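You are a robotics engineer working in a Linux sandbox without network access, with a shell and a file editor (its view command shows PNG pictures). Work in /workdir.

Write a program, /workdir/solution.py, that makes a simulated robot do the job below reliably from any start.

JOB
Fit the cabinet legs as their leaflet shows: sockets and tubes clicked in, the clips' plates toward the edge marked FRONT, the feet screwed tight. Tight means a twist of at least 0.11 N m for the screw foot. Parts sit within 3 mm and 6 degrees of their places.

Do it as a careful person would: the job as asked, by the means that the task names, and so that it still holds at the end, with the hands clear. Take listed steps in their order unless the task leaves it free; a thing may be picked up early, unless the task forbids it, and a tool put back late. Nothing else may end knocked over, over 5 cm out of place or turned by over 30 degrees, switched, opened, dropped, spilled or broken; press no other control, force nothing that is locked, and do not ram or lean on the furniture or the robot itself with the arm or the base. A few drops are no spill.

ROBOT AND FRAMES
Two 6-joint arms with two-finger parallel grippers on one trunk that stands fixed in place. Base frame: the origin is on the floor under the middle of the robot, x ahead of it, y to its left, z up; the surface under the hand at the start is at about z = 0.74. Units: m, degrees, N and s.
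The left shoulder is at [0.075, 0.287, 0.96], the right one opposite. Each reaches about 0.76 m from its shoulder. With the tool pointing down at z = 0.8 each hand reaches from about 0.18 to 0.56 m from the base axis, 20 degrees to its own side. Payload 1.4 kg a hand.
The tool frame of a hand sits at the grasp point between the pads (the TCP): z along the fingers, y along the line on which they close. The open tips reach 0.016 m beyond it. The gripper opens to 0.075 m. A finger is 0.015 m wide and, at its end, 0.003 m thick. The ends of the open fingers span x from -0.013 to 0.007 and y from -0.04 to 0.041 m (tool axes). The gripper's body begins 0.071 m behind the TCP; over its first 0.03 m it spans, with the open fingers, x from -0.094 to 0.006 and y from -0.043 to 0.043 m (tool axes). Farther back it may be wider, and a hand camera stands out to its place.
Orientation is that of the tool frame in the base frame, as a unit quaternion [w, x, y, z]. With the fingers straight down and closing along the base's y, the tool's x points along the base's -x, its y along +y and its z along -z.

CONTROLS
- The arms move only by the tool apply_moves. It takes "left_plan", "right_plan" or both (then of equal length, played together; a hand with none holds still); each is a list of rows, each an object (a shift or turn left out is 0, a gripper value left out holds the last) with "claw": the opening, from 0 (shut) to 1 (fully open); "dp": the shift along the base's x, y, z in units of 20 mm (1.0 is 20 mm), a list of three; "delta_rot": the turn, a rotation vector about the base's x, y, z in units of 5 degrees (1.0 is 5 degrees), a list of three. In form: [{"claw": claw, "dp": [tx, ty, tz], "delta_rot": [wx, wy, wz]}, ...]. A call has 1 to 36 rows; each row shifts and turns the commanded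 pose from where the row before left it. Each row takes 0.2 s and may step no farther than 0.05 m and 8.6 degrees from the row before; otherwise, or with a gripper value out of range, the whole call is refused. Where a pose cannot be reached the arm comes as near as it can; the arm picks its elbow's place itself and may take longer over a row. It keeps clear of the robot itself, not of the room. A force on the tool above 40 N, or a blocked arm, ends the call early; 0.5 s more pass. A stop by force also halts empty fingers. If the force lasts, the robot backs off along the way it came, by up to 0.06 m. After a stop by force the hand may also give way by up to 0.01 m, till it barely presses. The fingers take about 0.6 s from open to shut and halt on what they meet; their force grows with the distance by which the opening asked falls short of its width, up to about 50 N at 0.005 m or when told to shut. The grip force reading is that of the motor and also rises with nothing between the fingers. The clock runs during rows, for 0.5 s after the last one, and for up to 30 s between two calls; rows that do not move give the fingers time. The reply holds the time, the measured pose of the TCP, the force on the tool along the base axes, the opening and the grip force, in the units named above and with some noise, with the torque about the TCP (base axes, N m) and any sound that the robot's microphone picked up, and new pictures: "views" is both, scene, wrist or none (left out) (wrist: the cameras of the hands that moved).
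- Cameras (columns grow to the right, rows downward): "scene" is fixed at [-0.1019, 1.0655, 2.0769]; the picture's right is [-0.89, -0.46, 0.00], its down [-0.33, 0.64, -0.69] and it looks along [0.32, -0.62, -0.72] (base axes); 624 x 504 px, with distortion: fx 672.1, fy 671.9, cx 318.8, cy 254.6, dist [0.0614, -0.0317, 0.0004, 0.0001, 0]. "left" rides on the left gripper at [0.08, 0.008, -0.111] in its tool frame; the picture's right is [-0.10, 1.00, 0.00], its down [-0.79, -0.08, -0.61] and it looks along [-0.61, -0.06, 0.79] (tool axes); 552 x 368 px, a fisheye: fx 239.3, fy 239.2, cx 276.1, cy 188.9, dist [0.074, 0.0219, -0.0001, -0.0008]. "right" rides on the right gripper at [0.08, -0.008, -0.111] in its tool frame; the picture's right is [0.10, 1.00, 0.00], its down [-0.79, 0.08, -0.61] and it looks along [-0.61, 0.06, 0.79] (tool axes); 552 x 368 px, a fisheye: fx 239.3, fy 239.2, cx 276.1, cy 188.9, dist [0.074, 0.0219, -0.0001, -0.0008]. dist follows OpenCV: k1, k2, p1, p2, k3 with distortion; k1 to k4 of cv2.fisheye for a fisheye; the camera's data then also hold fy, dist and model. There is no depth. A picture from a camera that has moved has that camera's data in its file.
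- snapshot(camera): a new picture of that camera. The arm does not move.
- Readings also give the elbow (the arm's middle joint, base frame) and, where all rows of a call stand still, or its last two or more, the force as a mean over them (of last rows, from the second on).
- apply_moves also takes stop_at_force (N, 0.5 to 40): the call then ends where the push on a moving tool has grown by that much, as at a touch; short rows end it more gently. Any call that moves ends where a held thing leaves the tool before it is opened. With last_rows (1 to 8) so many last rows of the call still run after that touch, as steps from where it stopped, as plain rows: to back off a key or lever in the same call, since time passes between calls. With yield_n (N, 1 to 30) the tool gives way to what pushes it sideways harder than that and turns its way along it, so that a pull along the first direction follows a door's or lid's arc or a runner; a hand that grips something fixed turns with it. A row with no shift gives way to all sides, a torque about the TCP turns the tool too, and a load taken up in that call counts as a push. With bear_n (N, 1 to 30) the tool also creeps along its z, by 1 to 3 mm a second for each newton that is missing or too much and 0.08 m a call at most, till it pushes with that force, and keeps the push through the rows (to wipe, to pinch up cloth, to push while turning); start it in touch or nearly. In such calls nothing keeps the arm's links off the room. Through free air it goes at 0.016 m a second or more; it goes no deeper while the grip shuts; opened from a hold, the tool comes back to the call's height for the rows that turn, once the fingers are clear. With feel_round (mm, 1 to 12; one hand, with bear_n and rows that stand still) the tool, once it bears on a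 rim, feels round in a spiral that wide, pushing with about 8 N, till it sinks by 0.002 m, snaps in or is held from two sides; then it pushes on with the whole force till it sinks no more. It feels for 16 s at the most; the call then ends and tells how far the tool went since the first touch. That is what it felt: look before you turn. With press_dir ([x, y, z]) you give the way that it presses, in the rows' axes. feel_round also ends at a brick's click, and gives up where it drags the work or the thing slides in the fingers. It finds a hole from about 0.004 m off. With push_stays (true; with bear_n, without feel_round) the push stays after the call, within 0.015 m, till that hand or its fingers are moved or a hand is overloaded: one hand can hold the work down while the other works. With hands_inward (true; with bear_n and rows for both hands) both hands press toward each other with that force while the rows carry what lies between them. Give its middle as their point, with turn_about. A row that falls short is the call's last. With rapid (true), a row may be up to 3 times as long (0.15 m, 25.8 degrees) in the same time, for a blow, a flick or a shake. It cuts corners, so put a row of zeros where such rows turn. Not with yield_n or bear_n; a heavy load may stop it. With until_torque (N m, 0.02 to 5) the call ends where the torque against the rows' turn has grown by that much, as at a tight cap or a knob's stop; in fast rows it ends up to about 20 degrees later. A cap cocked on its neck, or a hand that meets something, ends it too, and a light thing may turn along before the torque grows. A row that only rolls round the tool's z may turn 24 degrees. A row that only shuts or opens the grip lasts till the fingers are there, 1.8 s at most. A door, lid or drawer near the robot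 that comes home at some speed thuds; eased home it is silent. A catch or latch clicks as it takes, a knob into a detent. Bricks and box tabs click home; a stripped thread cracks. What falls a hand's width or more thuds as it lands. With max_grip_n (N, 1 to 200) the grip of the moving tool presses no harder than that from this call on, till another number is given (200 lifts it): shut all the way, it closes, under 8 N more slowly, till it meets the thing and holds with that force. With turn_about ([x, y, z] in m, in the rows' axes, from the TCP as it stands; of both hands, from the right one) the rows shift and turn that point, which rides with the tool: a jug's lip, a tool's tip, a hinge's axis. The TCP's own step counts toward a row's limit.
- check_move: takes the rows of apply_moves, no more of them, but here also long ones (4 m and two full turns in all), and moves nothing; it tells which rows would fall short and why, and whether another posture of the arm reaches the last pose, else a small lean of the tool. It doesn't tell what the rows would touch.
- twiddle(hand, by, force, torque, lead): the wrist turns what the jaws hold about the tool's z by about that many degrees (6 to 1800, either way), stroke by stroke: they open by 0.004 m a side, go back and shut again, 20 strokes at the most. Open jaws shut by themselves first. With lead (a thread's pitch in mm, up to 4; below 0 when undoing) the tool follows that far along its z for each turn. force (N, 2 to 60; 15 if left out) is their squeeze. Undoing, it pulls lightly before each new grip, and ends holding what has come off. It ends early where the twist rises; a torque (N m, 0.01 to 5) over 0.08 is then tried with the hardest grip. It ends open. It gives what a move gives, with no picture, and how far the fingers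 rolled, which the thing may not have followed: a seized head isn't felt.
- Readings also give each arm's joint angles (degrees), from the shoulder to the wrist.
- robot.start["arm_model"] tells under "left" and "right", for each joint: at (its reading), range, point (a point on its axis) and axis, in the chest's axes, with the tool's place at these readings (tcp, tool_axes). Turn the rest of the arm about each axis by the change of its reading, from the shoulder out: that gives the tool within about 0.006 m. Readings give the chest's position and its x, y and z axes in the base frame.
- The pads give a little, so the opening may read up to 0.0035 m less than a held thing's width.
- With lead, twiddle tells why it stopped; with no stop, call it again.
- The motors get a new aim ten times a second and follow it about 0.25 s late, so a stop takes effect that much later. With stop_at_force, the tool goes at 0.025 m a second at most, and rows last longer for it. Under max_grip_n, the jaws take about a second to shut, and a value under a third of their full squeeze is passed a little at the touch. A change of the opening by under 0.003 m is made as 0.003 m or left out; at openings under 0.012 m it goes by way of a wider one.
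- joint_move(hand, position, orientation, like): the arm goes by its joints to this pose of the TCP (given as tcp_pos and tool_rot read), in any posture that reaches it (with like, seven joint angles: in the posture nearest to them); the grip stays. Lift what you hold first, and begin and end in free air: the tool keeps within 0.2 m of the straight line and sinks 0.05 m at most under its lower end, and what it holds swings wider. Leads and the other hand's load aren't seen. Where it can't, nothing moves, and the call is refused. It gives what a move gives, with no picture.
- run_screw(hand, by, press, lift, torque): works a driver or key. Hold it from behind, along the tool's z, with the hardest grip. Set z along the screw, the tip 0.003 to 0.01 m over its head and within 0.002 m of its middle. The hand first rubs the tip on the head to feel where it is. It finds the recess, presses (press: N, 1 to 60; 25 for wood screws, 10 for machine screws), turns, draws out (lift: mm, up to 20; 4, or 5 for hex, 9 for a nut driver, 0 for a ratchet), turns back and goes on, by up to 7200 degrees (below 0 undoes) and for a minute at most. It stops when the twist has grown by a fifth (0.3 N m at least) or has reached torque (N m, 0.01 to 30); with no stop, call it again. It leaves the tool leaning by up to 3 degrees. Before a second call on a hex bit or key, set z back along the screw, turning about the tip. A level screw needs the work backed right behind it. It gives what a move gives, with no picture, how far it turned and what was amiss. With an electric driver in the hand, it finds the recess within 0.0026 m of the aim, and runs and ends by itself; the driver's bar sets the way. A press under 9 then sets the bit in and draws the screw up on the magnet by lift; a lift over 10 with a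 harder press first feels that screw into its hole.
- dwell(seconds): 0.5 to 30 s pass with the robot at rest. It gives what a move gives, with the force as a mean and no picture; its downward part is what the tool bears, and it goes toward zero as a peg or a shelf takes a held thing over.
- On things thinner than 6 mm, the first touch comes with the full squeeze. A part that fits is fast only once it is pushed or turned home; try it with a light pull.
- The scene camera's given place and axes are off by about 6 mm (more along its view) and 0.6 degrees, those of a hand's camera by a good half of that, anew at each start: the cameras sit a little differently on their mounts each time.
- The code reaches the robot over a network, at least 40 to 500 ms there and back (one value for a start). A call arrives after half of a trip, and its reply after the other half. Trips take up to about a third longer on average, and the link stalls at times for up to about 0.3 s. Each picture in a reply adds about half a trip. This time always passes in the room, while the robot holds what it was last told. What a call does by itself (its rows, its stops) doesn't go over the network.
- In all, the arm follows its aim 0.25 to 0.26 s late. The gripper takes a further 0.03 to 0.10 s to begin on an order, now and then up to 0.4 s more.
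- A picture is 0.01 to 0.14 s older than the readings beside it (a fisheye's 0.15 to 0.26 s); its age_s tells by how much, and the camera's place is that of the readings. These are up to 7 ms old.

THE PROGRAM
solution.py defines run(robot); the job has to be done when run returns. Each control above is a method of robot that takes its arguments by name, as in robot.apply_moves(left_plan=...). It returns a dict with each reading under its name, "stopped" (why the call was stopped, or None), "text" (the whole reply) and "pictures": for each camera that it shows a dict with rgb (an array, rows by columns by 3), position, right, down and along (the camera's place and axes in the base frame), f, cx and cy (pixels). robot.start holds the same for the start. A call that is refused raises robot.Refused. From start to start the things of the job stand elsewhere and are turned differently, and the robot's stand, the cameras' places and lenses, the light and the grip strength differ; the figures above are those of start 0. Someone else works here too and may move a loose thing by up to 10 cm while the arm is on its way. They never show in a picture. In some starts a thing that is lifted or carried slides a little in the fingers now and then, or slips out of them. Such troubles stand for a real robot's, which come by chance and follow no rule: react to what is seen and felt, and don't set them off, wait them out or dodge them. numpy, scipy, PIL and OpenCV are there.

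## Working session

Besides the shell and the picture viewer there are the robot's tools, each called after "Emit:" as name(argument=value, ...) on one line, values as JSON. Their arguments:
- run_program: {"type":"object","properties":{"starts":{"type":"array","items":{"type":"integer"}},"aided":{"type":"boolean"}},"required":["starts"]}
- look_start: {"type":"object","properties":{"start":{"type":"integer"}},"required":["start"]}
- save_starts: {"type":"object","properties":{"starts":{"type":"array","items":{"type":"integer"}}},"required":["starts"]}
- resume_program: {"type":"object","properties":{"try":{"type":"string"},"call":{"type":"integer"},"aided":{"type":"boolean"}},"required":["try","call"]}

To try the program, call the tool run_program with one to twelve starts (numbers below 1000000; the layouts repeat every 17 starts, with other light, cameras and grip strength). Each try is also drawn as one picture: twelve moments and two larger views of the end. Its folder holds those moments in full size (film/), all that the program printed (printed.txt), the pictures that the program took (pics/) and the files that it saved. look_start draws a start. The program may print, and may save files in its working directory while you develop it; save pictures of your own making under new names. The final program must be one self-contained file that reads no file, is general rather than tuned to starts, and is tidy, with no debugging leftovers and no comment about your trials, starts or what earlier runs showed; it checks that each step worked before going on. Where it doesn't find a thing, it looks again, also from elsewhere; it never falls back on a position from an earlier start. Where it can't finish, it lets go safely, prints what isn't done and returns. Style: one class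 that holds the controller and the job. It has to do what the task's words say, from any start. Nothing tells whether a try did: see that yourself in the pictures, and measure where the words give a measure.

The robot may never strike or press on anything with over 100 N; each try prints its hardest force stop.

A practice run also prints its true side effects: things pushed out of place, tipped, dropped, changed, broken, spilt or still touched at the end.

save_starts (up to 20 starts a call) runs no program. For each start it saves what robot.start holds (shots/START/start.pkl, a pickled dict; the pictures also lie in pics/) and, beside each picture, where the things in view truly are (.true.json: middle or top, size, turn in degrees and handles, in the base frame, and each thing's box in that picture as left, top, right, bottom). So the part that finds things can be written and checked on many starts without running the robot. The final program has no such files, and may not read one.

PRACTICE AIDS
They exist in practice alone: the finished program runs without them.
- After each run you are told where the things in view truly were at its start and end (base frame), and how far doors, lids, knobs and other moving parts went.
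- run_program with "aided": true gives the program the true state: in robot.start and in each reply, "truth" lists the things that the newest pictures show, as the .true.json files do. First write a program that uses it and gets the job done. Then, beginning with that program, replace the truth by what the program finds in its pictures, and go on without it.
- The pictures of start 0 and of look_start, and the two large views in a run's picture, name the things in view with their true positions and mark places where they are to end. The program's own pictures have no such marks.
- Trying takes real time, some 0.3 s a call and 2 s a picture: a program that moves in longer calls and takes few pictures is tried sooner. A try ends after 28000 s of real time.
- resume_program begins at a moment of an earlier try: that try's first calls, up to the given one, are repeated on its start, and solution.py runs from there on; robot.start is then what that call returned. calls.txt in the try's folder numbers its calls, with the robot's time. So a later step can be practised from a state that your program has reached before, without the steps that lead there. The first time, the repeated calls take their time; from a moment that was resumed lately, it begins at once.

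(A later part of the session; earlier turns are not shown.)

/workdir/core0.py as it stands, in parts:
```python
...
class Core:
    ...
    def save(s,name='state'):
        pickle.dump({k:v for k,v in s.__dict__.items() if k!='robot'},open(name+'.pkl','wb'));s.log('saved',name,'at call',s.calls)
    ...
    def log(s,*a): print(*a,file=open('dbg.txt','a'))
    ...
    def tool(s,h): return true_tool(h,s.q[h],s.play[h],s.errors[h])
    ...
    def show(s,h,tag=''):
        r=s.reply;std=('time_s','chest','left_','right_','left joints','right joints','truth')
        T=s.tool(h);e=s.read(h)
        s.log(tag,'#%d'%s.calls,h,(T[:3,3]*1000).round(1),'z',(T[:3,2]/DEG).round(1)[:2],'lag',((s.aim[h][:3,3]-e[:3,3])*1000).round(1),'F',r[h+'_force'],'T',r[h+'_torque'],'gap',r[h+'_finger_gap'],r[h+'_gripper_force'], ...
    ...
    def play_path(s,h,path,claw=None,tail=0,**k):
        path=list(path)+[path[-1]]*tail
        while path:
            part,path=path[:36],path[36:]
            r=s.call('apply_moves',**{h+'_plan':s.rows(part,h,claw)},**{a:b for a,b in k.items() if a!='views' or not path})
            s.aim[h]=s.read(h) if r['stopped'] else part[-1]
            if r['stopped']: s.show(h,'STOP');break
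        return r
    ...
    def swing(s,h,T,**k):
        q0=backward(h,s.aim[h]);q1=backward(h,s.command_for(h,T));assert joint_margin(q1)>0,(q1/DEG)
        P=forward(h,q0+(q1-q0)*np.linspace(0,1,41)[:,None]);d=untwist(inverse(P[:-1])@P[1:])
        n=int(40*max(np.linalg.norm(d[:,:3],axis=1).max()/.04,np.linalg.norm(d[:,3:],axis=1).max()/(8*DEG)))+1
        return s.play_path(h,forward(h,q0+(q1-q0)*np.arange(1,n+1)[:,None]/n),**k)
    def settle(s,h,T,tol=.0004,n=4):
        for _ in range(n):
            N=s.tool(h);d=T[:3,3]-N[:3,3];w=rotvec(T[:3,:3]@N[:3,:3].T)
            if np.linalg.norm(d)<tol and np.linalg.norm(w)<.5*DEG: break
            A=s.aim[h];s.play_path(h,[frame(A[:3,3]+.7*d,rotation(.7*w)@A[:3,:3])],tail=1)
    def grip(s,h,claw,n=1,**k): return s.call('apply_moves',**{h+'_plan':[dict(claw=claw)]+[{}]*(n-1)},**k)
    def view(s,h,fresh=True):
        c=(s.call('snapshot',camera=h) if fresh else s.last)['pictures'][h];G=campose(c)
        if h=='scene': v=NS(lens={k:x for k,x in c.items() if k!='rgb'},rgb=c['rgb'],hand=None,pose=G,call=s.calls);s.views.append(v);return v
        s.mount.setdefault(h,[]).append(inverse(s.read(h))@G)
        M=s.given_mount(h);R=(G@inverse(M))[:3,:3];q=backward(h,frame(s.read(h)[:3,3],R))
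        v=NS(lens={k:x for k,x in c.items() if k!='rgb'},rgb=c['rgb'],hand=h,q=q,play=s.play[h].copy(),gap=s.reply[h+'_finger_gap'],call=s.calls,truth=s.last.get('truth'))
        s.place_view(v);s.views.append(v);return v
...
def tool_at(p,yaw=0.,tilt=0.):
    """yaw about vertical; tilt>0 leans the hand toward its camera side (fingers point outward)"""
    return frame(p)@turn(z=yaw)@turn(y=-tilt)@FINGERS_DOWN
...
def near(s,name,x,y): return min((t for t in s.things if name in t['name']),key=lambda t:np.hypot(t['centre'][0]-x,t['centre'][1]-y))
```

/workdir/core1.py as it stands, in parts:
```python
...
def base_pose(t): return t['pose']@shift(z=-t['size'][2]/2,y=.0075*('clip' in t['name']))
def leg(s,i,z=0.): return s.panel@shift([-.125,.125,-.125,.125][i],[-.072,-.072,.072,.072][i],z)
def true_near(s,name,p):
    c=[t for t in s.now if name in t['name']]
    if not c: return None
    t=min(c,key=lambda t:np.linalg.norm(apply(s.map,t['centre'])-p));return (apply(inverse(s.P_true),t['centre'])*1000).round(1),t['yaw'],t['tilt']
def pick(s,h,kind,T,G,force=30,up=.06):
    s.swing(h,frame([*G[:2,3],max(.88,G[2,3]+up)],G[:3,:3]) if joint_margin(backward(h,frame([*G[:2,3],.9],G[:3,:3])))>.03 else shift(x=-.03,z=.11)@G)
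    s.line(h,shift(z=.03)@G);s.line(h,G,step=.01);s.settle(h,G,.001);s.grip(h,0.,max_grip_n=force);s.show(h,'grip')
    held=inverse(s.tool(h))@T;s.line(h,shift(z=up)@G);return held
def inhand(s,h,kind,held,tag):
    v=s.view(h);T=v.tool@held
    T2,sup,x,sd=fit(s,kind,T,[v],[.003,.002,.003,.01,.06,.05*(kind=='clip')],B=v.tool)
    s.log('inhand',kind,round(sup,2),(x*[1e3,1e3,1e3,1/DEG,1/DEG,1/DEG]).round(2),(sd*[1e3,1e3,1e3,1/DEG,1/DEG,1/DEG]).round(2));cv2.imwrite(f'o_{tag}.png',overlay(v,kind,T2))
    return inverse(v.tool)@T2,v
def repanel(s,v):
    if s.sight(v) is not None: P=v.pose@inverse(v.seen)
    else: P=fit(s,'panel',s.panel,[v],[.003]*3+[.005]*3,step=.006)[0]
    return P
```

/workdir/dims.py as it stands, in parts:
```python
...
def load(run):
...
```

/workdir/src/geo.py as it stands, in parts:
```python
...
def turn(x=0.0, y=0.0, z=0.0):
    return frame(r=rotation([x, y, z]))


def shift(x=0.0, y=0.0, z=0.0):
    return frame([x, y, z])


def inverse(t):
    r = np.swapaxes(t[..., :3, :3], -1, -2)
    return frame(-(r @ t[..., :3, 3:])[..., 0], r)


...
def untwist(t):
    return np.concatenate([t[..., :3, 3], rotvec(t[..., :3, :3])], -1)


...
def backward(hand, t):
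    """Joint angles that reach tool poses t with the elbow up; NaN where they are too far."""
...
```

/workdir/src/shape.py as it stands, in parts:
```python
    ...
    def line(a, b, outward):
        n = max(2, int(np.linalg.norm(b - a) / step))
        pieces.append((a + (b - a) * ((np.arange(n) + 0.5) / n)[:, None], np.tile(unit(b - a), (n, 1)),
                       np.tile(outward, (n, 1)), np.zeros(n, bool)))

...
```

```bash
cd /workdir && cat src/shape.py core0.py core1.py solution.py mont.py tab.py
```

```text
from src.geo import *


# ---------------------------------------------------------------- shapes

def cylinder(radius, low, high, bore=0.0, x=0.0, y=0.0):
    return ("cylinder", x / 1000, y / 1000, radius / 1000, bore / 1000, low / 1000, high / 1000)


def box(x, y, z):
    return ("box", np.array([x[0], y[0], z[0]]) / 1000, np.array([x[1], y[1], z[1]]) / 1000)


def first_hit(solids, eye, direction):
    """How far along each direction from the eye the solids are first met; inf for a miss."""
    direction = np.where(np.abs(direction) < 1e-9, 1e-9, direction)
    nearest = np.full(direction.shape[:-1], np.inf)
    for solid in solids:
        if solid[0] == "box":
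            a, b = (solid[1] - eye) / direction, (solid[2] - eye) / direction
            enter, leave = np.minimum(a, b).max(-1), np.maximum(a, b).min(-1)
        else:
            _, x, y, radius, bore, low, high = solid
            flat = direction[..., 0] ** 2 + direction[..., 1] ** 2
            middle = ((x - eye[0]) * direction[..., 0] + (y - eye[1]) * direction[..., 1]) / flat
            miss = ((x - eye[0]) ** 2 + (y - eye[1]) ** 2) / flat - middle ** 2
            half, hollow = (np.sqrt(np.maximum(r * r / flat - miss, 0)) for r in (radius, bore))
            a, b = (low - eye[2]) / direction[..., 2], (high - eye[2]) / direction[..., 2]
            enter, leave = np.maximum(middle - half, np.minimum(a, b)), np.minimum(middle + half, np.maximum(a, b))
            enter = np.where(np.abs(enter - middle) < hollow, middle + hollow, enter)
        nearest = np.where((enter < leave) & (enter > 0), np.minimum(nearest, enter), nearest)
    return nearest


def outline(solids, rings, eye, step):
    """Points on the edges that the eye sees, their tangents, the way to the background, and which
    of them lie on the rings (round edges on a top face, darker inside)."""
    pieces = []

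    def line(a, b, outward):
        n = max(2, int(np.linalg.norm(b - a) / step))
        pieces.append((a + (b - a) * ((np.arange(n) + 0.5) / n)[:, None], np.tile(unit(b - a), (n, 1)),
                       np.tile(outward, (n, 1)), np.zeros(n, bool)))

    def circle(middle, radius):
        a = np.linspace(0, 2 * np.pi, max(10, int(2 * np.pi * radius / step)), endpoint=False)
        radial = np.stack([np.cos(a), np.sin(a), 0 * a], 1)
        return middle + radius * radial, np.cross(UP, radial), radial

    for solid in solids:
        if solid[0] == "box":
            for along, a, b in itertools.product(range(3), (1, 2), (1, 2)):
                i, j = (along + 1) % 3, (along + 2) % 3
                start, end, outward = solid[1].copy(), solid[2].copy(), np.zeros(3)
                start[i] = end[i] = solid[a][i]
                start[j] = end[j] = solid[b][j]
                outward[i], outward[j] = 2 * a - 3, 2 * b - 3
                if (outward[i] * (eye[i] - start[i]) > 0) != (outward[j] * (eye[j] - start[j]) > 0):
                    line(start, end, unit(outward))
            continue
        _, x, y, radius, bore, low, high = solid
        for (z, cap), (r, side) in itertools.product(((low, -1), (high, 1)), ((radius, 1), (bore, -1))):
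            if r > 0:
                points, tangents, radial = circle(np.array([x, y, z]), r)
                keep = (side * (radial * (eye - points)).sum(1) > 0) != (cap * (eye[2] - z) > 0)
                pieces.append((points[keep], tangents[keep], unit(side * radial + cap * UP)[keep],
                               np.zeros(keep.sum(), bool)))
        distance = np.hypot(eye[0] - x, eye[1] - y)
        if distance > 1.05 * radius:
            for a in np.arctan2(eye[1] - y, eye[0] - x) + np.array([1, -1]) * np.arccos(radius / distance):
                radial = np.array([np.cos(a), np.sin(a), 0])
                line(radius * radial + [x, y, low], radius * radial + [x, y, high], radial)
    for radius, z in rings:
        if eye[2] - z > 0.3 * np.hypot(eye[0], eye[1]):
            points, tangents, radial = circle(z * UP, radius)
            pieces.append((points, tangents, radial, np.ones(len(points), bool)))
    points, tangents, outward, inner = (np.concatenate(p) for p in zip(*pieces))
    sight = unit(points - eye)
    away = unit(np.cross(sight, tangents))
    away *= np.sign((away * outward).sum(1))[:, None]
    clear = np.isinf(first_hit(solids, eye, points + 0.3 * step * away - eye))
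    keep = np.where(inner, True, clear)
    return points[keep], tangents[keep], away[keep], inner[keep]


def edge_offsets(image, at, normal, span):
    """Where along each normal the image rises most, by how much, and the whole course of the rise."""
    steps = np.arange(-span - 1, span + 1.01, 0.5)
    line = at[:, None] + steps[:, None] * normal[:, None]
    side = normal[:, None, ::-1] * [1, -1]
    profile = (sample(image, line) + sample(image, line + side) + sample(image, line - side)) / 3
    rise = profile[:, 4:] - profile[:, :-4]
    steps = steps[2:-2]
    best = np.argmax((rise * np.exp(-0.5 * (steps / (0.9 * span)) ** 2))[:, 1:-1], 1) + 1
    rows = np.arange(len(at))
    for _ in range(2):
        best = np.clip(best + (rise[rows, best + 1] > rise[rows, best]) - (rise[rows, best - 1] > rise[rows, best]),
                       1, len(steps) - 2)
    a, b, c = rise[rows, best - 1], rise[rows, best], rise[rows, best + 1]
    peak = (b >= a) & (b >= c)
    return steps[best] + 0.25 * np.clip((a - c) / np.minimum(a - 2 * b + c, -1e-6), -2, 2), b * peak
import sys,pickle;sys.path.insert(0,'/workdir')
from src.geo import *
from scipy.spatial.transform import Rotation as Rot
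from types import SimpleNamespace as NS
np.set_printoptions(precision=4,suppress=True,linewidth=200)
HOLES=np.array([[sx*.125+a*.014,y+b*.014,0] for y in (-.072,.072) for sx in(-1,1) for a in(-1,1) for b in(-1,1)])
def campose(c): return frame(c['position'],Rot.from_matrix(np.array([c['right'],c['down'],c['along']]).T).as_matrix())
def truth_pose(t): return frame(t['centre'],rotation(UP*t['yaw']*DEG))
class Core:
    def __init__(s,robot):
        s.robot=robot;s.reply=robot.start;s.calls=0
        s.errors={h:ERROR_MEAN.copy() for h in HANDS};s.play={h:np.zeros(6) for h in HANDS}
        s.aim={h:s.read(h) for h in HANDS};s.q={h:backward(h,s.aim[h]) for h in HANDS}
        s.mount={};s.sights=[];s.views=[];s.truth=robot.start.get('truth');s.panel=None
    def save(s,name='state'):
        pickle.dump({k:v for k,v in s.__dict__.items() if k!='robot'},open(name+'.pkl','wb'));s.log('saved',name,'at call',s.calls)
    @classmethod
    def load(c,robot,path):
        s=c.__new__(c);s.__dict__.update(pickle.load(open(path,'rb')));s.robot=robot;return s
    def log(s,*a): print(*a,file=open('dbg.txt','a'))
    def read(s,h):
        w,x,y,z=s.reply[h+'_tool_rot'];return frame(s.reply[h+'_tcp_pos'],Rot.from_quat([x,y,z,w]).as_matrix())
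    def tool(s,h): return true_tool(h,s.q[h],s.play[h],s.errors[h])
    def note(s,h,q):
        s.play[h]=np.clip(s.play[h]+np.nan_to_num(q-s.q[h])/np.maximum(-ERROR_MEAN[6:12],1e-3),-1,1);s.q[h]=q
    def call(s,name,**k):
        r=getattr(s.robot,name)(**k);s.calls+=1
        if 'truth' in r: s.now=r['truth']
        if 'left_tcp_pos' in r:
            s.reply=r
            for h in HANDS:
                q=backward(h,s.read(h))
                if np.isfinite(q).all(): s.note(h,q)
        s.last=r
        return r
    def show(s,h,tag=''):
        r=s.reply;std=('time_s','chest','left_','right_','left joints','right joints','truth')
        T=s.tool(h);e=s.read(h)
        s.log(tag,'#%d'%s.calls,h,(T[:3,3]*1000).round(1),'z',(T[:3,2]/DEG).round(1)[:2],'lag',((s.aim[h][:3,3]-e[:3,3])*1000).round(1),'F',r[h+'_force'],'T',r[h+'_torque'],'gap',r[h+'_finger_gap'],r[h+'_gripper_force'],'t',r['time_s'],[l for l in r['text'].split('\n') if not l.startswith(std)])
    def command_for(s,h,T):
        C=T.copy()
        for _ in range(4):
            q=backward(h,C)
            if not np.isfinite(q).all(): return None
            C=C@inverse(true_tool(h,q,0,s.errors[h]))@T
        return C
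    def rows(s,path,h,claw=None):
        out=[];a=s.aim[h]
        for b in path:
            out.append(dict(dp=((b[:3,3]-a[:3,3])/.02).tolist(),delta_rot=(rotvec(b[:3,:3]@a[:3,:3].T)/5/DEG).tolist()));a=b
            if claw is not None: out[-1]['claw']=claw
        return out
    def play_path(s,h,path,claw=None,tail=0,**k):
        path=list(path)+[path[-1]]*tail
        while path:
            part,path=path[:36],path[36:]
            r=s.call('apply_moves',**{h+'_plan':s.rows(part,h,claw)},**{a:b for a,b in k.items() if a!='views' or not path})
            s.aim[h]=s.read(h) if r['stopped'] else part[-1]
            if r['stopped']: s.show(h,'STOP');break
        return r
    def line(s,h,T,step=.03,raw=False,**k):
        C=T if raw else s.command_for(h,T);A=s.aim[h];d=untwist(inverse(A)@C)
        n=int(max(np.linalg.norm(d[:3])/step,np.linalg.norm(d[3:])/(7*DEG)))+1
        return s.play_path(h,blend(A,C,np.arange(1,n+1)/n),**k)
    def swing(s,h,T,**k):
        q0=backward(h,s.aim[h]);q1=backward(h,s.command_for(h,T));assert joint_margin(q1)>0,(q1/DEG)
        P=forward(h,q0+(q1-q0)*np.linspace(0,1,41)[:,None]);d=untwist(inverse(P[:-1])@P[1:])
        n=int(40*max(np.linalg.norm(d[:,:3],axis=1).max()/.04,np.linalg.norm(d[:,3:],axis=1).max()/(8*DEG)))+1
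        return s.play_path(h,forward(h,q0+(q1-q0)*np.arange(1,n+1)[:,None]/n),**k)
    def settle(s,h,T,tol=.0004,n=4):
        for _ in range(n):
            N=s.tool(h);d=T[:3,3]-N[:3,3];w=rotvec(T[:3,:3]@N[:3,:3].T)
            if np.linalg.norm(d)<tol and np.linalg.norm(w)<.5*DEG: break
            A=s.aim[h];s.play_path(h,[frame(A[:3,3]+.7*d,rotation(.7*w)@A[:3,:3])],tail=1)
    def grip(s,h,claw,n=1,**k): return s.call('apply_moves',**{h+'_plan':[dict(claw=claw)]+[{}]*(n-1)},**k)
    def view(s,h,fresh=True):
        c=(s.call('snapshot',camera=h) if fresh else s.last)['pictures'][h];G=campose(c)
        if h=='scene': v=NS(lens={k:x for k,x in c.items() if k!='rgb'},rgb=c['rgb'],hand=None,pose=G,call=s.calls);s.views.append(v);return v
        s.mount.setdefault(h,[]).append(inverse(s.read(h))@G)
        M=s.given_mount(h);R=(G@inverse(M))[:3,:3];q=backward(h,frame(s.read(h)[:3,3],R))
        v=NS(lens={k:x for k,x in c.items() if k!='rgb'},rgb=c['rgb'],hand=h,q=q,play=s.play[h].copy(),gap=s.reply[h+'_finger_gap'],call=s.calls,truth=s.last.get('truth'))
        s.place_view(v);s.views.append(v);return v
    def given_mount(s,h):
        m=np.array(s.mount[h]);return frame(m[:,:3,3].mean(0),Rot.from_matrix(m[:,:3,:3]).mean().as_matrix())
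    def cam_mount(s,h): return s.given_mount(h)@twist(s.errors[h][54:])
    def place_view(s,v):
        v.tool=true_tool(v.hand,v.q,v.play,s.errors[v.hand]);v.pose=v.tool@s.cam_mount(v.hand)
    def sight(s,v,P=None):
        """camera pose in the panel frame from holes"""
        P=s.panel if P is None else P
        uv=dark_spots(v.rgb);C=inverse(P)@v.pose;d=rays(v.lens,uv)@C[:3,:3].T;keep=d[:,2]<-.15;uv,d=uv[keep],d[keep]
        X=(C[:3,3]-d*C[2,3]/d[:,2:]);Dm=np.linalg.norm(X[:,None]-X[None],axis=2);idx=[];pix=[]
        for i in range(len(X)):
            for t in itertools.combinations([j for j in range(i+1,len(X)) if .017<Dm[i,j]<.05],3):
                k=[i,*t];e=np.sort(Dm[np.ix_(k,k)][np.triu_indices(4,1)]);m=X[k].mean(0)
                if e[0]>.02 and e[3]<.037 and e[3]/e[0]<1.3 and e[4]>1.15*e[3] and e[5]<1.25*e[4] and abs(abs(m[0])-.125)<.06 and abs(abs(m[1])-.072)<.06:
                    for j in k: idx.append((m[1]>0)*8+(m[0]>0)*4+(X[j,0]>m[0])*2+(X[j,1]>m[1]));pix.append(uv[j])
        if len(idx)<8 or len(set(idx))<len(idx): return None
        H=np.c_[HOLES[idx],np.ones(len(idx))];pix=np.array(pix)
        f=lambda x:(project(v.lens,np.swapaxes(inverse(C@twist(x))@H.T,1,2)[...,:3])-pix).reshape(len(x),-1)
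        x,I=gauss_newton(f,np.zeros(6));rms=np.sqrt((f(x[None])**2).mean())
        if rms>.3: return None
        v.seen=C@twist(x);v.cov=np.linalg.inv(I)*.15**2;return v.seen
    def calibrate(s):
        S={h:[v for v in s.sights if v.hand==h] for h in HANDS};pre={}
        for h in HANDS:
            if not S[h]: continue
            q=np.array([v.q for v in S[h]]);M=s.given_mount(h);C=forward(h,q)@M
            J=np.swapaxes(untwist(inverse(C)[:,None]@forward(h,q[:,None]+np.diag([.05,.04,.04,.07,.08,.12])*DEG)@M),1,2)
            cov=np.array([v.cov for v in S[h]])+J@np.swapaxes(J,1,2)+np.diag([.0002]*3+[.03*DEG]*3)**2
            pre[h]=(q,np.array([v.play for v in S[h]]),gravity_torques(h,q),M,np.array([v.seen for v in S[h]]),np.linalg.inv(np.linalg.cholesky(cov)))
        P0=s.panel
        def f(x):
            P=P0@frame(x[:,120:123]*[.01,.01,0],rotation(x[:,122:123]*UP*.02));out=[x[:,:120],x[:,120:]*.01]
            for i,h in enumerate(HANDS):
                if h not in pre: continue
                q,play,tau,M,seen,W=pre[h];e=(ERROR_MEAN+ERROR_SPREAD*x[:,60*i:60*i+60])[:,None]
                C=true_tool(h,q,play,e,tau)@M@twist(e[...,54:])
                out.append((W@untwist(inverse(C)@P[:,None]@seen)[...,None]).reshape(len(x),-1))
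            return np.hstack(out)
        x,_=gauss_newton(f,np.r_[np.concatenate([(s.errors[h]-ERROR_MEAN)/ERROR_SPREAD for h in HANDS]),0,0,0],4)
        for i,h in enumerate(HANDS): s.errors[h]=ERROR_MEAN+ERROR_SPREAD*x[60*i:60*i+60]
        s.panel=P0@frame(x[120:]*[.01,.01,0],rotation(x[122]*UP*.02))
        for v in s.views:
            if v.hand: s.place_view(v)
        r=f(x[None])[0];return np.sqrt((r[123:]**2).mean()),np.sqrt((r[:120]**2).sum())
def tool_at(p,yaw=0.,tilt=0.):
    """yaw about vertical; tilt>0 leans the hand toward its camera side (fingers point outward)"""
    return frame(p)@turn(z=yaw)@turn(y=-tilt)@FINGERS_DOWN
def calib_routine(s,N=8):
    T=[t for t in s.truth if 'panel' in t['name']][0];s.P_true=truth_pose(T)@shift(z=.009);s.panel=s.P_true.copy();c=s.panel[:3,3]
    rng=np.random.default_rng(1)
    for h,sg in (('right',-1),('left',1)):
        o='right' if h=='left' else 'left'
        s.swing(o,tool_at([.25,-sg*.52,.98],-sg*.7));n=0
        while n<N:
            p=np.array([rng.uniform(.2,c[0]+.05),c[1]+sg*rng.uniform(0,.3),rng.uniform(.87,.98)])
            T=frame(p,rotation([rng.normal()*.25,rng.normal()*.25,0]))@turn(z=rng.uniform(-2.5,2.5))@FINGERS_DOWN
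            q=backward(h,T)
            if joint_margin(q)<9*DEG: continue
            v=c-apply(T,[.08,0,-.111])
            if v@T[:3,:3]@[-.3,0,.95]/np.linalg.norm(v)<.85: continue
            pts=apply(T,[[-.094,.05,-.07],[-.094,-.05,-.07],[.1,0,-.11],[-.094,0,-.2]])
            if pts[:,0].max()>c[0]+.15 or pts[:,0].min()<.16 or pts[:,2].min()<.87: continue
            if forward(h,s.q[h]+(q-s.q[h])*np.linspace(0,1,9)[:,None])[:,2,3].min()<.86: continue
            s.swing(h,T,tail=2,views='wrist');v=s.view(h,False)
            if s.sight(v) is not None: s.sights.append(v);n+=1;r=s.calibrate()
    s.log('calib',r);s.map=s.panel@inverse(s.P_true)
    s.things=[dict(t,pose=s.map@truth_pose(t)) for t in s.truth]
def near(s,name,x,y): return min((t for t in s.things if name in t['name']),key=lambda t:np.hypot(t['centre'][0]-x,t['centre'][1]-y))
from core0 import *
from src.shape import *
SH=dict(socket=([cylinder(4.4,0,9,x=a,y=b) for a in(-14,14) for b in(-14,14)]+[cylinder(29,9,13),cylinder(18.85,13,37.6)],[(.0142,.0376)]),
 tube=([cylinder(13.8,0,23),cylinder(15.85,23,84.3)],[(.0105,.0843)]),
 foot=([cylinder(9,0,25),cylinder(23.85,25,36.8)],[(.0188,.0378)]),
 clip=([cylinder(20.9,0,15.7,16.6),box((-5.7,5.7),(-32.3,-20),(0,15.7)),box((-20.7,20.7),(-35.8,-32.3),(0,21.7))],[]),
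 panel=([box((-170.2,170.2),(-118.3,118.3),(-17,0))],[]))
FINGER=np.array([[16,-2,7,3],[0,-13,7,6],[-20,-30,7,11],[-40,-56,7,18],[-55,-85,7,25],[-71,-90,7,25]])/1e3
def prep(s,v):
    f=v.rgb.astype(np.float32);v.grey=f[...,1]/100
    v.feat=dict(clip=-(f[...,0]-f[...,1])/60,panel=-(f[...,0]-.3*f[...,1])/100);v.feat['tube']=v.feat['socket']=v.feat['foot']=(f[...,1]-.5*f[...,2])/55
    m=np.zeros(f.shape[:2],np.uint8);C=inverse(s.cam_mount(v.hand))
    for sg in(-1,1):
        P=np.array([[[x,sg*(v.gap/2+y),z] for x in(a,b) for y in(0,t)] for z,a,b,t in FINGER])
        for i in range(len(P)-1): cv2.fillConvexPoly(m,cv2.convexHull(project(v.lens,apply(C,P[i:i+2].reshape(-1,3))).round().astype(np.int32)),1)
    u=project(v.lens,apply(C,[[x,y,z] for x in(-.094,.006) for y in(-.05,0,.05) for z in(-.066,-.13)]));cv2.fillConvexPoly(m,cv2.convexHull(u.round().astype(np.int32)),1)
    m[:3]=m[-3:]=1;yy,xx=np.mgrid[:368,:552];m[np.hypot(xx-276,yy-188)>275]=1
    v.blind=cv2.dilate(m,np.ones((7,7),np.uint8)).astype(np.float32)
def fit(s,kind,T,views,sig,B=None,spans=(6,4,3,2,2),step=.002,others=()):
    B=frame(T[:3,3]) if B is None else B;x=np.zeros(6);sig=np.array(sig,float)+1e-9;T0=inverse(B)@T
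    for span in spans:
        H=np.diag(1/sig**2);g=-x/sig**2;n_all=0;n_ok=0
        Ts=B@twist(np.vstack([x,x+1e-5*np.eye(6)]))@T0
        for v in views:
            if not hasattr(v,'blind'): prep(s,v)
            C=inverse(v.pose)@Ts;p,t,a,inn=outline(*SH[kind],inverse(C[0])[:3,3],step)
            U=project(v.lens,p@np.swapaxes(C[:,:3,:3],1,2)+C[:,None,:3,3]);uv=U[0]
            tt=unit(project(v.lens,apply(C[0],p+1e-4*t))-uv);n=tt[:,::-1]*[1,-1];n*=np.sign(((project(v.lens,apply(C[0],p+1e-4*a))-uv)*n).sum(1))[:,None]
            ok=sample(v.blind,uv)<.5
            for k2,T2 in others:
                I=inverse(T2);e=apply(I,v.pose[:3,3]);ok&=first_hit(SH[k2][0],e,apply(I@Ts[0],p+.002*a)-e)>(1 if kind=='panel' else 1e9)*.999
            o,w=edge_offsets(v.feat[kind],uv,n,span)
            if inn.any(): o[inn],w[inn]=edge_offsets(v.grey*2,uv[inn],n[inn],span)
            J=(((U[1:]-uv)*n).sum(2)/1e-5).T;W=ok*np.clip(w/.2,0,1)**2/(1+(o/(span/3))**2)**2/.5**2
            H+=J.T@(W[:,None]*J);g+=J.T@(W*o);n_all+=ok.sum();n_ok+=(ok&(w>.08)&(np.abs(o)<1)).sum()
        x=x+np.linalg.solve(H,g)
    return B@twist(x)@T0,n_ok/max(n_all,1),x,np.sqrt(np.diag(np.linalg.inv(H)))
def overlay(v,kind,T,k=4,half=55):
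    C=inverse(v.pose)@T;eye=inverse(C)[:3,3];p,t,a,inn=outline(*SH[kind],eye,.002)
    uv=project(v.lens,apply(C,p));c=uv.mean(0).round().astype(int)
    im=cv2.getRectSubPix(v.rgb,(2*half+1,2*half+1),(float(c[0]),float(c[1])));im=(255*(im/255.)**.6).astype(np.uint8)
    im=cv2.resize(im,None,fx=k,fy=k,interpolation=cv2.INTER_CUBIC)[...,::-1].copy()
    for x,y in (uv-c+half+.5)*k-.5: cv2.circle(im,(int(round(x)),int(round(y))),1,(0,255,255),-1)
    return im
def base_pose(t): return t['pose']@shift(z=-t['size'][2]/2,y=.0075*('clip' in t['name']))
def leg(s,i,z=0.): return s.panel@shift([-.125,.125,-.125,.125][i],[-.072,-.072,.072,.072][i],z)
def true_near(s,name,p):
    c=[t for t in s.now if name in t['name']]
    if not c: return None
    t=min(c,key=lambda t:np.linalg.norm(apply(s.map,t['centre'])-p));return (apply(inverse(s.P_true),t['centre'])*1000).round(1),t['yaw'],t['tilt']
def pick(s,h,kind,T,G,force=30,up=.06):
    s.swing(h,frame([*G[:2,3],max(.88,G[2,3]+up)],G[:3,:3]) if joint_margin(backward(h,frame([*G[:2,3],.9],G[:3,:3])))>.03 else shift(x=-.03,z=.11)@G)
    s.line(h,shift(z=.03)@G);s.line(h,G,step=.01);s.settle(h,G,.001);s.grip(h,0.,max_grip_n=force);s.show(h,'grip')
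    held=inverse(s.tool(h))@T;s.line(h,shift(z=up)@G);return held
def inhand(s,h,kind,held,tag):
    v=s.view(h);T=v.tool@held
    T2,sup,x,sd=fit(s,kind,T,[v],[.003,.002,.003,.01,.06,.05*(kind=='clip')],B=v.tool)
    s.log('inhand',kind,round(sup,2),(x*[1e3,1e3,1e3,1/DEG,1/DEG,1/DEG]).round(2),(sd*[1e3,1e3,1e3,1/DEG,1/DEG,1/DEG]).round(2));cv2.imwrite(f'o_{tag}.png',overlay(v,kind,T2))
    return inverse(v.tool)@T2,v
def repanel(s,v):
    if s.sight(v) is not None: P=v.pose@inverse(v.seen)
    else: P=fit(s,'panel',s.panel,[v],[.003]*3+[.005]*3,step=.006)[0]
    return P
import sys;sys.path.insert(0,'/workdir')
from core1 import *
def run(robot):
    s=Core.load(robot,'/workdir/runs/004_start0/cal.pkl');h='left'
    t=near(s,'socket',.568,.247);T=base_pose(t)
    held=pick(s,h,'socket',T,tool_at([*T[:2,3],.775],-1.8),up=.05)
    s.line(h,shift(x=-.03,z=.06)@s.tool(h))
    best=min((leg(s,0)@turn(z=k*np.pi/2) for k in range(4)),key=lambda L:abs(np.nan_to_num(backward(h,L@inverse(held))[5],nan=9)-.5))
    s.swing(h,shift(z=.13)@best@inverse(held));s.line(h,shift(z=.035)@best@inverse(held),tail=1)
    held,v=inhand(s,h,'socket',held,'s1');P=repanel(s,v);s.log('panel',untwist(inverse(s.panel)@P)*1000);best=P@inverse(s.panel)@best
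    G=best@inverse(held)
    s.line(h,shift(z=.004)@G,step=.01);s.settle(h,shift(z=.004)@G);s.show(h,'above');held,v=inhand(s,h,'socket',held,'s2');s.log(true_near(s,'socket',best[:3,3]),'goal',G[:3,3]*1000)
    s.save('above')
    for i in range(22):
        s.play_path(h,[shift(z=-.002)@s.aim[h]]);s.show(h,'down')
        if s.reply['left_force'][2]>32 or s.reply['stopped']: break
    s.view(h);s.log(true_near(s,'socket',best[:3,3]));s.save()
import cv2,sys,numpy as np
def mont(files,out,cols=3,scale=1.0,gamma=1.0):
    ims=[]
    for f in files:
        im=cv2.imread(f) if isinstance(f,str) else f
        if gamma!=1: im=(255*(im/255.)**gamma).astype(np.uint8)
        im=cv2.resize(im,None,fx=scale,fy=scale,interpolation=cv2.INTER_CUBIC if scale>1 else cv2.INTER_AREA)
        if isinstance(f,str): cv2.putText(im,f.split('/')[-1][:-4],(3,14),0,.5,(0,255,255),1)
        ims.append(im)
    h=max(i.shape[0] for i in ims);w=max(i.shape[1] for i in ims)
    rows=(len(ims)+cols-1)//cols
    o=np.zeros((rows*h,min(cols,len(ims))*w,3),np.uint8)
    for k,i in enumerate(ims): o[k//cols*h:k//cols*h+i.shape[0],k%cols*w:k%cols*w+i.shape[1]]=i
    cv2.imwrite(out,o)
if __name__=='__main__':
    mont(sys.argv[4:],'/workdir/pics/m.png',int(sys.argv[1]),float(sys.argv[2]),float(sys.argv[3]))
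import json,pickle
for i in range(17):
    s=pickle.load(open(f'shots/{i}/start.pkl','rb'))
    seen={}
    for c in ['scene','left','right']:
        for t in json.load(open(f'shots/{i}/pics/000_{c}.true.json'))['things']:
            seen[(t['name'],tuple(t['centre']))]=t
    print('==',i,'L',s['left_tcp_pos'],'R',s['right_tcp_pos'],'chest',s['chest position'], s['arm_model']['left']['point'][0], s['arm_model']['right']['point'][0])
    last=None
    for k in sorted(seen):
        t=seen[k]
        if 'breaker' in t['name']: continue
        extra={a:b for a,b in t.items() if a not in('name','centre','size','yaw','tilt','foot_top_z','box')}
        if t['name']!=last: print('\n  ' if last else '  ',t['name'],t['size'],end=' ')
        last=t['name']
        print([round(x*1000) for x in t['centre']],int(t['yaw']),('TILT%d'%t['tilt'] if t['tilt'] else ''),extra or '',end='; ')
    print()
```

```bash
cd /workdir && python3 tab.py | cut -c1-260 | head -120; ls runs
```

```text
== 0 L [0.2575, 0.0898, 1.0017] R [0.2626, -0.4573, 1.0173] chest [-0.0001, 0.0001, 0.96] [0.06, 0.3, -0.0409] [0.06, -0.3, -0.0409]
   cabinet floor panel [0.34, 0.238, 0.018] [422, -1, 749] -101  ; 
   leg socket [0.058, 0.058, 0.038] [521, -259, 759] 128  ; [568, 247, 759] -81  ; [580, 339, 759] -115  ; [634, -274, 759] -96  ; 
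   leg tube [0.032, 0.032, 0.085] [368, 341, 782] -71  ; [373, 271, 782] -88  ; [445, 237, 782] -73  ; [454, 308, 782] -85  ; 
   plinth clip [0.042, 0.057, 0.022] [277, 241, 751] -96  ; [289, 318, 751] 157  ; 
   screw foot [0.048, 0.048, 0.038] [278, -299, 759] -65  ; [418, -415, 759] 55  ; [537, -353, 759] 65  ; [549, -438, 759] -87  ; 
== 1 L [0.3251, 0.085, 0.9594] R [0.2911, -0.164, 1.0241] chest [-0.0001, 0.0001, 0.9599] [0.06, 0.3, -0.0409] [0.06, -0.3, -0.0409]
   cabinet floor panel [0.34, 0.238, 0.018] [417, -89, 749] -87  ; 
   leg socket [0.058, 0.058, 0.038] [527, -341, 759] -64  ; [530, -432, 759] -87  ; [544, 226, 759] -81  ; [548, 137, 759] -78  ; 
   leg tube [0.032, 0.032, 0.085] [361, 210, 756] -124 TILT90 ; [378, 139, 782] -76  ; [458, 151, 756] 69 TILT90 ; [458, 224, 782] -116  ; 
   plinth clip [0.042, 0.057, 0.022] [274, 149, 751] -97  ; [295, 212, 751] -85  ; 
   screw foot [0.048, 0.048, 0.038] [277, -442, 759] -87  ; [287, -324, 759] 110  ; [514, -521, 759] -59  ; [639, -388, 759] -161  ; 
   thick pine block [0.12, 0.12, 0.027] [395, -380, 753] -90  ; 
== 2 L [0.2738, 0.0211, 0.9595] R [0.2972, -0.2605, 0.9588] chest [-0.0001, -0.0001, 0.9601] [0.06, 0.3, -0.0409] [0.06, -0.3, -0.0409]
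   cabinet floor panel [0.34, 0.238, 0.018] [329, -97, 749] -97  ; 
   leg socket [0.058, 0.058, 0.038] [480, -345, 759] -74  ; [483, 230, 759] -112  ; [515, 68, 759] -87  ; [526, -509, 759] 123  ; 
   leg tube [0.032, 0.032, 0.085] [313, 133, 782] -85  ; [325, 225, 782] -90  ; [388, 132, 782] -72  ; [400, 235, 756] 159 TILT90 ; 
   plinth clip [0.042, 0.057, 0.022] [224, 127, 751] -93  ; [240, 226, 751] 179  ; 
   screw foot [0.048, 0.048, 0.038] [203, -440, 759] -152  ; [262, -400, 757] 17 TILT59 ; [371, -528, 759] 133  ; [524, -250, 759] -79  ; 
   thick pine block [0.12, 0.12, 0.027] [345, -380, 753] -90  ; 
== 3 L [0.315, 0.1087, 0.9605] R [0.3156, -0.1096, 0.9946] chest [-0.0, 0.0001, 0.9601] [0.06, 0.3, -0.0409] [0.06, -0.3, -0.0409]
   cabinet floor panel [0.34, 0.238, 0.018] [439, -5, 749] 96  ; 
   leg socket [0.058, 0.058, 0.038] [528, -339, 759] -80  ; [545, 330, 759] -48  ; [578, -254, 759] -75  ; [585, 233, 759] -91  ; 
   leg tube [0.032, 0.032, 0.085] [369, 340, 782] -87  ; [376, 233, 782] -73  ; [432, 327, 782] -75  ; [447, 234, 756] 138 TILT90 ; 
   plinth clip [0.042, 0.057, 0.022] [260, 343, 751] -76  ; [273, 259, 751] -118  ; 
   screw foot [0.048, 0.048, 0.038] [329, -343, 760] 49 TILT6 ; [392, -420, 759] 3  ; [420, -231, 766] -77  ; [642, -386, 759] 179  ; 
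   thick pine block [0.12, 0.12, 0.027] [390, -279, 753] -77  ; 
== 4 L [0.2727, 0.0204, 0.9608] R [0.3183, -0.3011, 0.9846] chest [-0.0, -0.0001, 0.96] [0.06, 0.3, -0.0409] [0.06, -0.3, -0.0409]
   cabinet floor panel [0.34, 0.238, 0.018] [423, -157, 749] 90  ; 
   leg socket [0.058, 0.058, 0.038] [476, -388, 759] -82  ; [502, 191, 759] -58  ; [516, 79, 759] 157  ; [517, -491, 759] -70  ; 
   leg tube [0.032, 0.032, 0.085] [316, 198, 782] -98  ; [325, 58, 782] -106  ; [389, 181, 782] -96  ; [393, 104, 756] 151 TILT90 ; 
   plinth clip [0.042, 0.057, 0.022] [220, 31, 751] -91  ; [247, 178, 751] -69  ; 
   screw foot [0.048, 0.048, 0.038] [223, -310, 759] 146  ; [228, -517, 759] -95  ; [234, -400, 759] -167  ; [388, -496, 757] 173 TILT59 ; 
   thick pine block [0.12, 0.12, 0.027] [350, -415, 753] -87  ; 
== 5 L [0.2739, 0.0154, 0.9594] R [0.2775, -0.2836, 1.0043] chest [-0.0, 0.0001, 0.96] [0.06, 0.3, -0.0409] [0.06, -0.3, -0.0409]
   cabinet floor panel [0.34, 0.238, 0.018] [364, -150, 749] -90  ; 
   leg socket [0.058, 0.058, 0.038] [488, 67, 759] -87  ; [507, -532, 759] -51  ; [563, -437, 759] 89  ; [585, 153, 759] -133  ; 
   leg tube [0.032, 0.032, 0.085] [321, 96, 756] -131 TILT90 ; [328, 170, 782] -91  ; [399, 183, 756] -113 TILT90 ; [412, 74, 756] 53 TILT90 ; 
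   plinth clip [0.042, 0.057, 0.022] [213, 158, 751] -88  ; [221, 79, 751] -73  ; 
   screw foot [0.048, 0.048, 0.038] [234, -477, 759] 97  ; [243, -362, 759] -5  ; [305, -550, 759] -92  ; [399, -567, 759] -38  ; 
   thick pine block [0.12, 0.12, 0.027] [345, -430, 753] -90  ; 
== 6 L [0.2787, 0.4355, 1.0055] R [0.2883, -0.1688, 1.0161] chest [0.0001, 0.0002, 0.9602] [0.06, 0.3, -0.0409] [0.06, -0.3, -0.0409]
   cabinet floor panel [0.34, 0.238, 0.018] [394, -55, 749] -82  ; 
   leg socket [0.058, 0.058, 0.038] [456, -285, 759] 90  ; [502, 202, 759] -89  ; [577, -428, 759] 143  ; [597, 260, 759] -98  ; 
   leg tube [0.032, 0.032, 0.085] [307, 255, 756] 168 TILT90 ; [396, 230, 782] -104  ; [399, 163, 782] -88  ; [411, 310, 782] -78  ; 
   plinth clip [0.042, 0.057, 0.022] [220, 289, 751] -25  ; [254, 189, 751] -100  ; 
   screw foot [0.048, 0.048, 0.038] [209, -430, 759] -47  ; [228, -328, 759] -123  ; [355, -441, 757] -82 TILT59 ; [378, -317, 766] -83  ; 
   thick pine block [0.12, 0.12, 0.027] [343, -362, 753] -83  ; 
== 7 L [0.2877, 0.4219, 0.9587] R [0.3352, -0.2086, 0.987] chest [0.0001, 0.0001, 0.96] [0.06, 0.3, -0.0409] [0.06, -0.3, -0.0409]
   cabinet floor panel [0.34, 0.238, 0.018] [445, -97, 749] -90  ; 
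   leg socket [0.058, 0.058, 0.038] [537, 137, 759] -93  ; [538, -445, 759] -154  ; [543, -324, 759] -77  ; [637, 222, 759] -115  ; 
   leg tube [0.032, 0.032, 0.085] [372, 223, 782] -95  ; [413, 142, 782] -84  ; [432, 241, 756] 32 TILT90 ; [467, 113, 782] -72  ; 
   plinth clip [0.042, 0.057, 0.022] [282, 230, 751] -65  ; [322, 114, 751] -88  ; 
   screw foot [0.048, 0.048, 0.038] [281, -319, 759] 97  ; [292, -487, 759] -34  ; [433, -429, 757] 169 TILT59 ; [452, -510, 759] -117  ; 
   thick pine block [0.12, 0.12, 0.027] [390, -354, 753] -82  ; 
== 8 L [0.2954, 0.4018, 0.9586] R [0.3012, -0.2556, 0.9589] chest [0.0002, 0.0001, 0.9601] [0.06, 0.3, -0.0409] [0.06, -0.3, -0.0409]
   cabinet floor panel [0.34, 0.238, 0.018] [364, -150, 749] -90  ; 
   leg socket [0.058, 0.058, 0.038] [477, 112, 759] -70  ; [532, -360, 759] -86  ; [590, 181, 759] -108  ; [611, -453, 759] 121  ; 
   leg tube [0.032, 0.032, 0.085] [290, 58, 782] -84  ; [310, 165, 782] -65  ; [400, 59, 782] -54  ; [407, 130, 782] -82  ; 
   plinth clip [0.042, 0.057, 0.022] [219, 82, 751] 86  ; [231, 191, 751] -26  ; 
   screw foot [0.048, 0.048, 0.038] [202, -245, 759] 19  ; [206, -530, 759] 26  ; [288, -558, 759] 59  ; [474, -520, 759] -97  ; 
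   thick pine block [0.12, 0.12, 0.027] [345, -430, 753] -90  ; 
== 9 L [0.2978, 0.3968, 0.9927] R [0.2755, -0.2805, 0.9826] chest [0.0002, -0.0002, 0.9599] [0.06, 0.3, -0.0409] [0.06, -0.3, -0.0409]
   cabinet floor panel [0.34, 0.238, 0.018] [473, -165, 749] -94  ; 
   leg socket [0.058, 0.058, 0.038] [570, -486, 759] 110  ; [625, 167, 759] 164  ; [637, 80, 759] -168  ; [668, -471, 759] -167  ; 
   leg tube [0.032, 0.032, 0.085] [426, 78, 782] -93  ; [440, 180, 782] -104  ; [502, 190, 782] -120  ; [526, 89, 782] -83  ; 
   plinth clip [0.042, 0.057, 0.022] [322, 75, 751] -144  ; [336, 201, 751] -78  ; 
   screw foot [0.048, 0.048, 0.038] [292, -311, 759] 42  ; [311, -400, 759] 28  ; [338, -539, 759] 95  ; [429, -559, 759] -146  ; 
   thick pine block [0.12, 0.12, 0.027] [445, -430, 753] -90  ; 
== 10 L [0.3093, 0.3681, 0.9579] R [0.2144, -0.6141, 0.9595] chest [-0.0001, -0.0001, 0.9602] [0.06, 0.3, -0.0409] [0.06, -0.3, -0.0409]
   cabinet floor panel [0.34, 0.238, 0.018] [414, -200, 749] -90  ; 
   leg socket [0.058, 0.058, 0.038] [516, -464, 759] -161  ; [532, -585, 759] -74  ; [540, 121, 759] -76  ; [556, 25, 759] -16  ; 
   leg tube [0.032, 0.032, 0.085] [362, 19, 782] -92  ; [375, 107, 782] -96  ; [437, 108, 782] -122  ; [456, 12, 782] -60  ; 
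   plinth clip [0.042, 0.057, 0.022] [278, 147, 751] -68  ; [290, 17, 751] -81  ; 
   screw foot [0.048, 0.048, 0.038] [247, -312, 759] -96  ; [279, -492, 759] 66  ; [441, -620, 759] -89  ; [616, -476, 759] 6  ; 
== 11 L [0.2754, 0.4398, 1.0089] R [0.3059, -0.1347, 0.9604] chest [-0.0, 0.0, 0.96] [0.06, 0.3, -0.0409] [0.06, -0.3, -0.0409]
   cabinet floor panel [0.34, 0.238, 0.018] [425, -60, 749] 90  ; 
   leg socket [0.058, 0.058, 0.038] [570, -311, 759] -87  ; [570, 231, 759] -77  ; [612, -403, 759] -25  ; [693, 268, 759] -139  ; 
   leg tube [0.032, 0.032, 0.085] [420, 203, 756] -122 TILT90 ; [431, 314, 782] -100  ; [495, 278, 756] 103 TILT90 ; [520, 144, 782] -95  ; 
   plinth clip [0.042, 0.057, 0.022] [317, 190, 751] -96  ; [339, 258, 751] -74  ; 
   screw foot [0.048, 0.048, 0.038] [321, -320, 759] 133  ; [342, -468, 759] -96  ; [397, -362, 766] -97  ; [467, -481, 759] -85  ; 
   thick pine block [0.12, 0.12, 0.027] [442, -328, 753] -97  ; 
== 12 L [0.3087, 0.1269, 0.9855] R [0.2826, -0.1773, 1.0156] chest [0.0001, -0.0001, 0.96] [0.06, 0.3, -0.0409] [0.06, -0.3, -0.0409]
   cabinet floor panel [0.34, 0.238, 0.018] [361, -33, 749] -90  ; 
   leg socket [0.058, 0.058, 0.038] [489, 293, 759] -107  ; [524, -357, 759] -90  ; [529, -161, 759] -179  ; [531, 108, 759] -84  ; 
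   leg tube [0.032, 0.032, 0.085] [324, 190, 782] -73  ; [327, 305, 782] -85  ; [402, 248, 782] -107  ; [419, 178, 782] -107  ; 
   plinth clip [0.042, 0.057, 0.022] [225, 293, 751] 52  ; [253, 212, 751] -103  ; 
   screw foot [0.048, 0.048, 0.038] [200, -283, 759] 12  ; [270, -305, 757] 155 TILT59 ; [330, -455, 759] -131  ; [449, -447, 759] 8  ; 
   thick pine block [0.12, 0.12, 0.027] [349, -335, 753] -93  ; 
== 13 L [0.2611, 0.4573, 1.0125] R [0.312, -0.1155, 0.9601] chest [-0.0001, -0.0001, 0.9601] [0.06, 0.3, -0.0409] [0.06, -0.3, -0.0409]
   cabinet floor panel [0.34, 0.238, 0.018] [384, 11, 749] -91  ; 
   leg socket [0.058, 0.058, 0.038] [536, -217, 759] -74  ; [551, 235, 759] -91  ; [580, 336, 759] -99  ; [625, -418, 759] 155  ; 
   leg tube [0.032, 0.032, 0.085] [370, 263, 782] -55  ; [421, 335, 782] -70  ; [457, 239, 782] -72  ; [564, 128, 782] -57  ; 
   plinth clip [0.042, 0.057, 0.022] [270, 270, 751] -84  ; [297, 349, 751] -66  ; 
   screw foot [0.048, 0.048, 0.038] [270, -328, 759] 169  ; [353, -426, 759] 122  ; [528, -295, 759] -98  ; [653, -299, 759] 108  ; 
   thick pine block [0.12, 0.12, 0.027] [395, -280, 753] -90  ; 
== 14 L [0.2833, 0.4231, 0.9565] R [0.3122, -0.2422, 1.0134] chest [-0.0001, 0.0, 0.96] [0.06, 0.3, -0.0409] [0.06, -0.3, -0.0409]
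   cabinet floor panel [0.34, 0.238, 0.018] [392, -113, 749] -92  ; 
   leg socket [0.058, 0.058, 0.038] [550, 115, 759] -68  ; [555, -353, 759] -51  ; [607, 243, 759] -96  ; [651, -334, 759] -76  ; 
   leg tube [0.032, 0.032, 0.085] [372, 222, 756] -32 TILT90 ; [454, 245, 782] -81  ; [457, 98, 782] -81  ; [469, 159, 782] -121  ; 
   plinth clip [0.042, 0.057, 0.022] [251, 202, 751] 95  ; [312, 112, 751] -78  ; 
   screw foot [0.048, 0.048, 0.038] [260, -503, 759] -55  ; [276, -414, 759] 137  ; [447, -427, 766] -92  ; [655, -415, 759] 172  ; 
   thick pine block [0.12, 0.12, 0.027] [409, -385, 753] -92  ; 
== 15 L [0.3245, 0.0793, 0.9595] R [0.3287, -0.2189, 0.9592] chest [-0.0001, 0.0001, 0.9601] [0.06, 0.3, -0.0409] [0.06, -0.3, -0.0409]
   cabinet floor panel [0.34, 0.238, 0.018] [351, -59, 749] -87  ; 
   leg socket [0.058, 0.058, 0.038] [483, -301, 759] -80  ; [491, 186, 759] -94  ; [578, 278, 759] -96  ; [600, -447, 759] 108  ; 
   leg tube [0.032, 0.032, 0.085] [317, 224, 756] 87 TILT90 ; [388, 245, 782] -81  ; [389, 300, 782] -93  ; [396, 172, 756] -35 TILT90 ; 
   plinth clip [0.042, 0.057, 0.022] [217, 197, 751] -94  ; [243, 295, 751] 47  ; 
   screw foot [0.048, 0.048, 0.038] [219, -290, 759] 131  ; [310, -461, 759] -171  ; [495, -427, 759] 20  ; [590, -317, 759] -96  ; 
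   thick pine block [0.12, 0.12, 0.027] [345, -330, 753] -90  ; 
== 16 L [0.2675, 0.0641, 0.9601] R [0.337, -0.2067, 0.9604] chest [-0.0002, 0.0001, 0.96] [0.06, 0.3, -0.0409] [0.06, -0.3, -0.0409]
   cabinet floor panel [0.34, 0.238, 0.018] [382, -50, 749] 90  ; 
   leg socket [0.058, 0.058, 0.038] [479, -476, 759] -86  ; [518, 273, 759] -102  ; [525, 182, 759] -67  ; [588, -275, 759] -99  ; 
   leg tube [0.032, 0.032, 0.085] [316, 160, 782] -79  ; [340, 293, 782] -71  ; [392, 169, 782] -89  ; [412, 268, 756] -80 TILT90 ; 
   plinth clip [0.042, 0.057, 0.022] [228, 206, 751] -91  ; [267, 292, 751] -58  ; 
   screw foot [0.048, 0.048, 0.038] [209, -293, 759] 35  ; [265, -437, 759] -73  ; [500, -282, 759] -27  ; [576, -378, 759] -171  ; 
   thick pine block [0.12, 0.12, 0.027] [345, -330, 753] -90  ; 
002_start0
003_start0
003_start13
003_start8
004_start0
005_start0
006_start0
007_start0
```

View /workdir/start0/pics/000_scene.png

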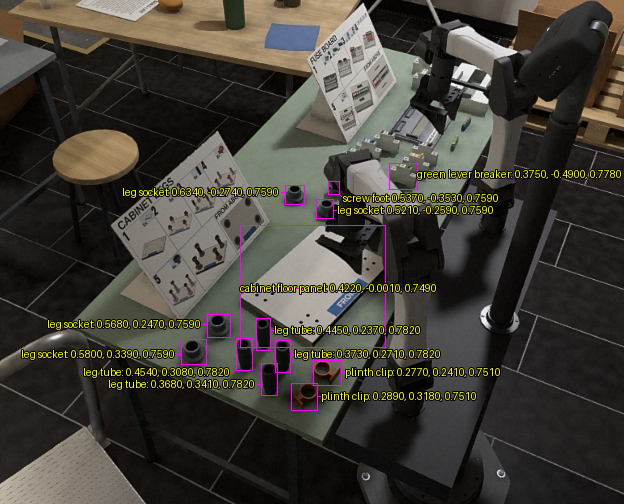

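```bash
cd /workdir && cat > solution.py <<'EOF'
import sys;sys.path.insert(0,'/workdir')
from core1 import *
def run(robot):
    s=Core.load(robot,'/workdir/runs/007_start0/state.pkl');h='left'
    s.line(h,shift(z=.001)@s.tool(h));s.grip(h,1.);s.line(h,shift(z=.11,x=-.03)@s.tool(h))
    t=near(s,'tube',.445,.237);T=base_pose(t)
    held=pick(s,h,'tube',T,tool_at([*T[:2,3],.812],-1.3),up=.10,force=50)
    L=leg(s,0,.006);best=min((L@turn(z=k*np.pi/12) for k in range(24)),key=lambda L:abs(np.nan_to_num(backward(h,L@inverse(held))[5],nan=9)-.5))
    s.swing(h,shift(z=.07)@best@inverse(held));s.line(h,shift(z=.04)@best@inverse(held),tail=1)
    held,v=inhand(s,h,'tube',held,'t1');P=repanel(s,v);s.log('panel',untwist(inverse(s.panel)@P)*1000);best=P@inverse(s.panel)@best
    G=best@inverse(held)
    s.line(h,shift(z=.027)@G,step=.01);s.settle(h,shift(z=.027)@G);s.show(h,'above');s.view(h);s.log(true_near(s,'tube',best[:3,3]),'goal',G[:3,3]*1000)
    s.save('above')
    for i in range(26):
        s.play_path(h,[shift(z=-.002)@s.aim[h]]);s.show(h,'down')
        if s.reply['left_force'][2]>32 or s.reply['stopped']: break
    s.view(h);s.log(true_near(s,'tube',best[:3,3]));s.save()
EOF
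```

```text
(no output)
```

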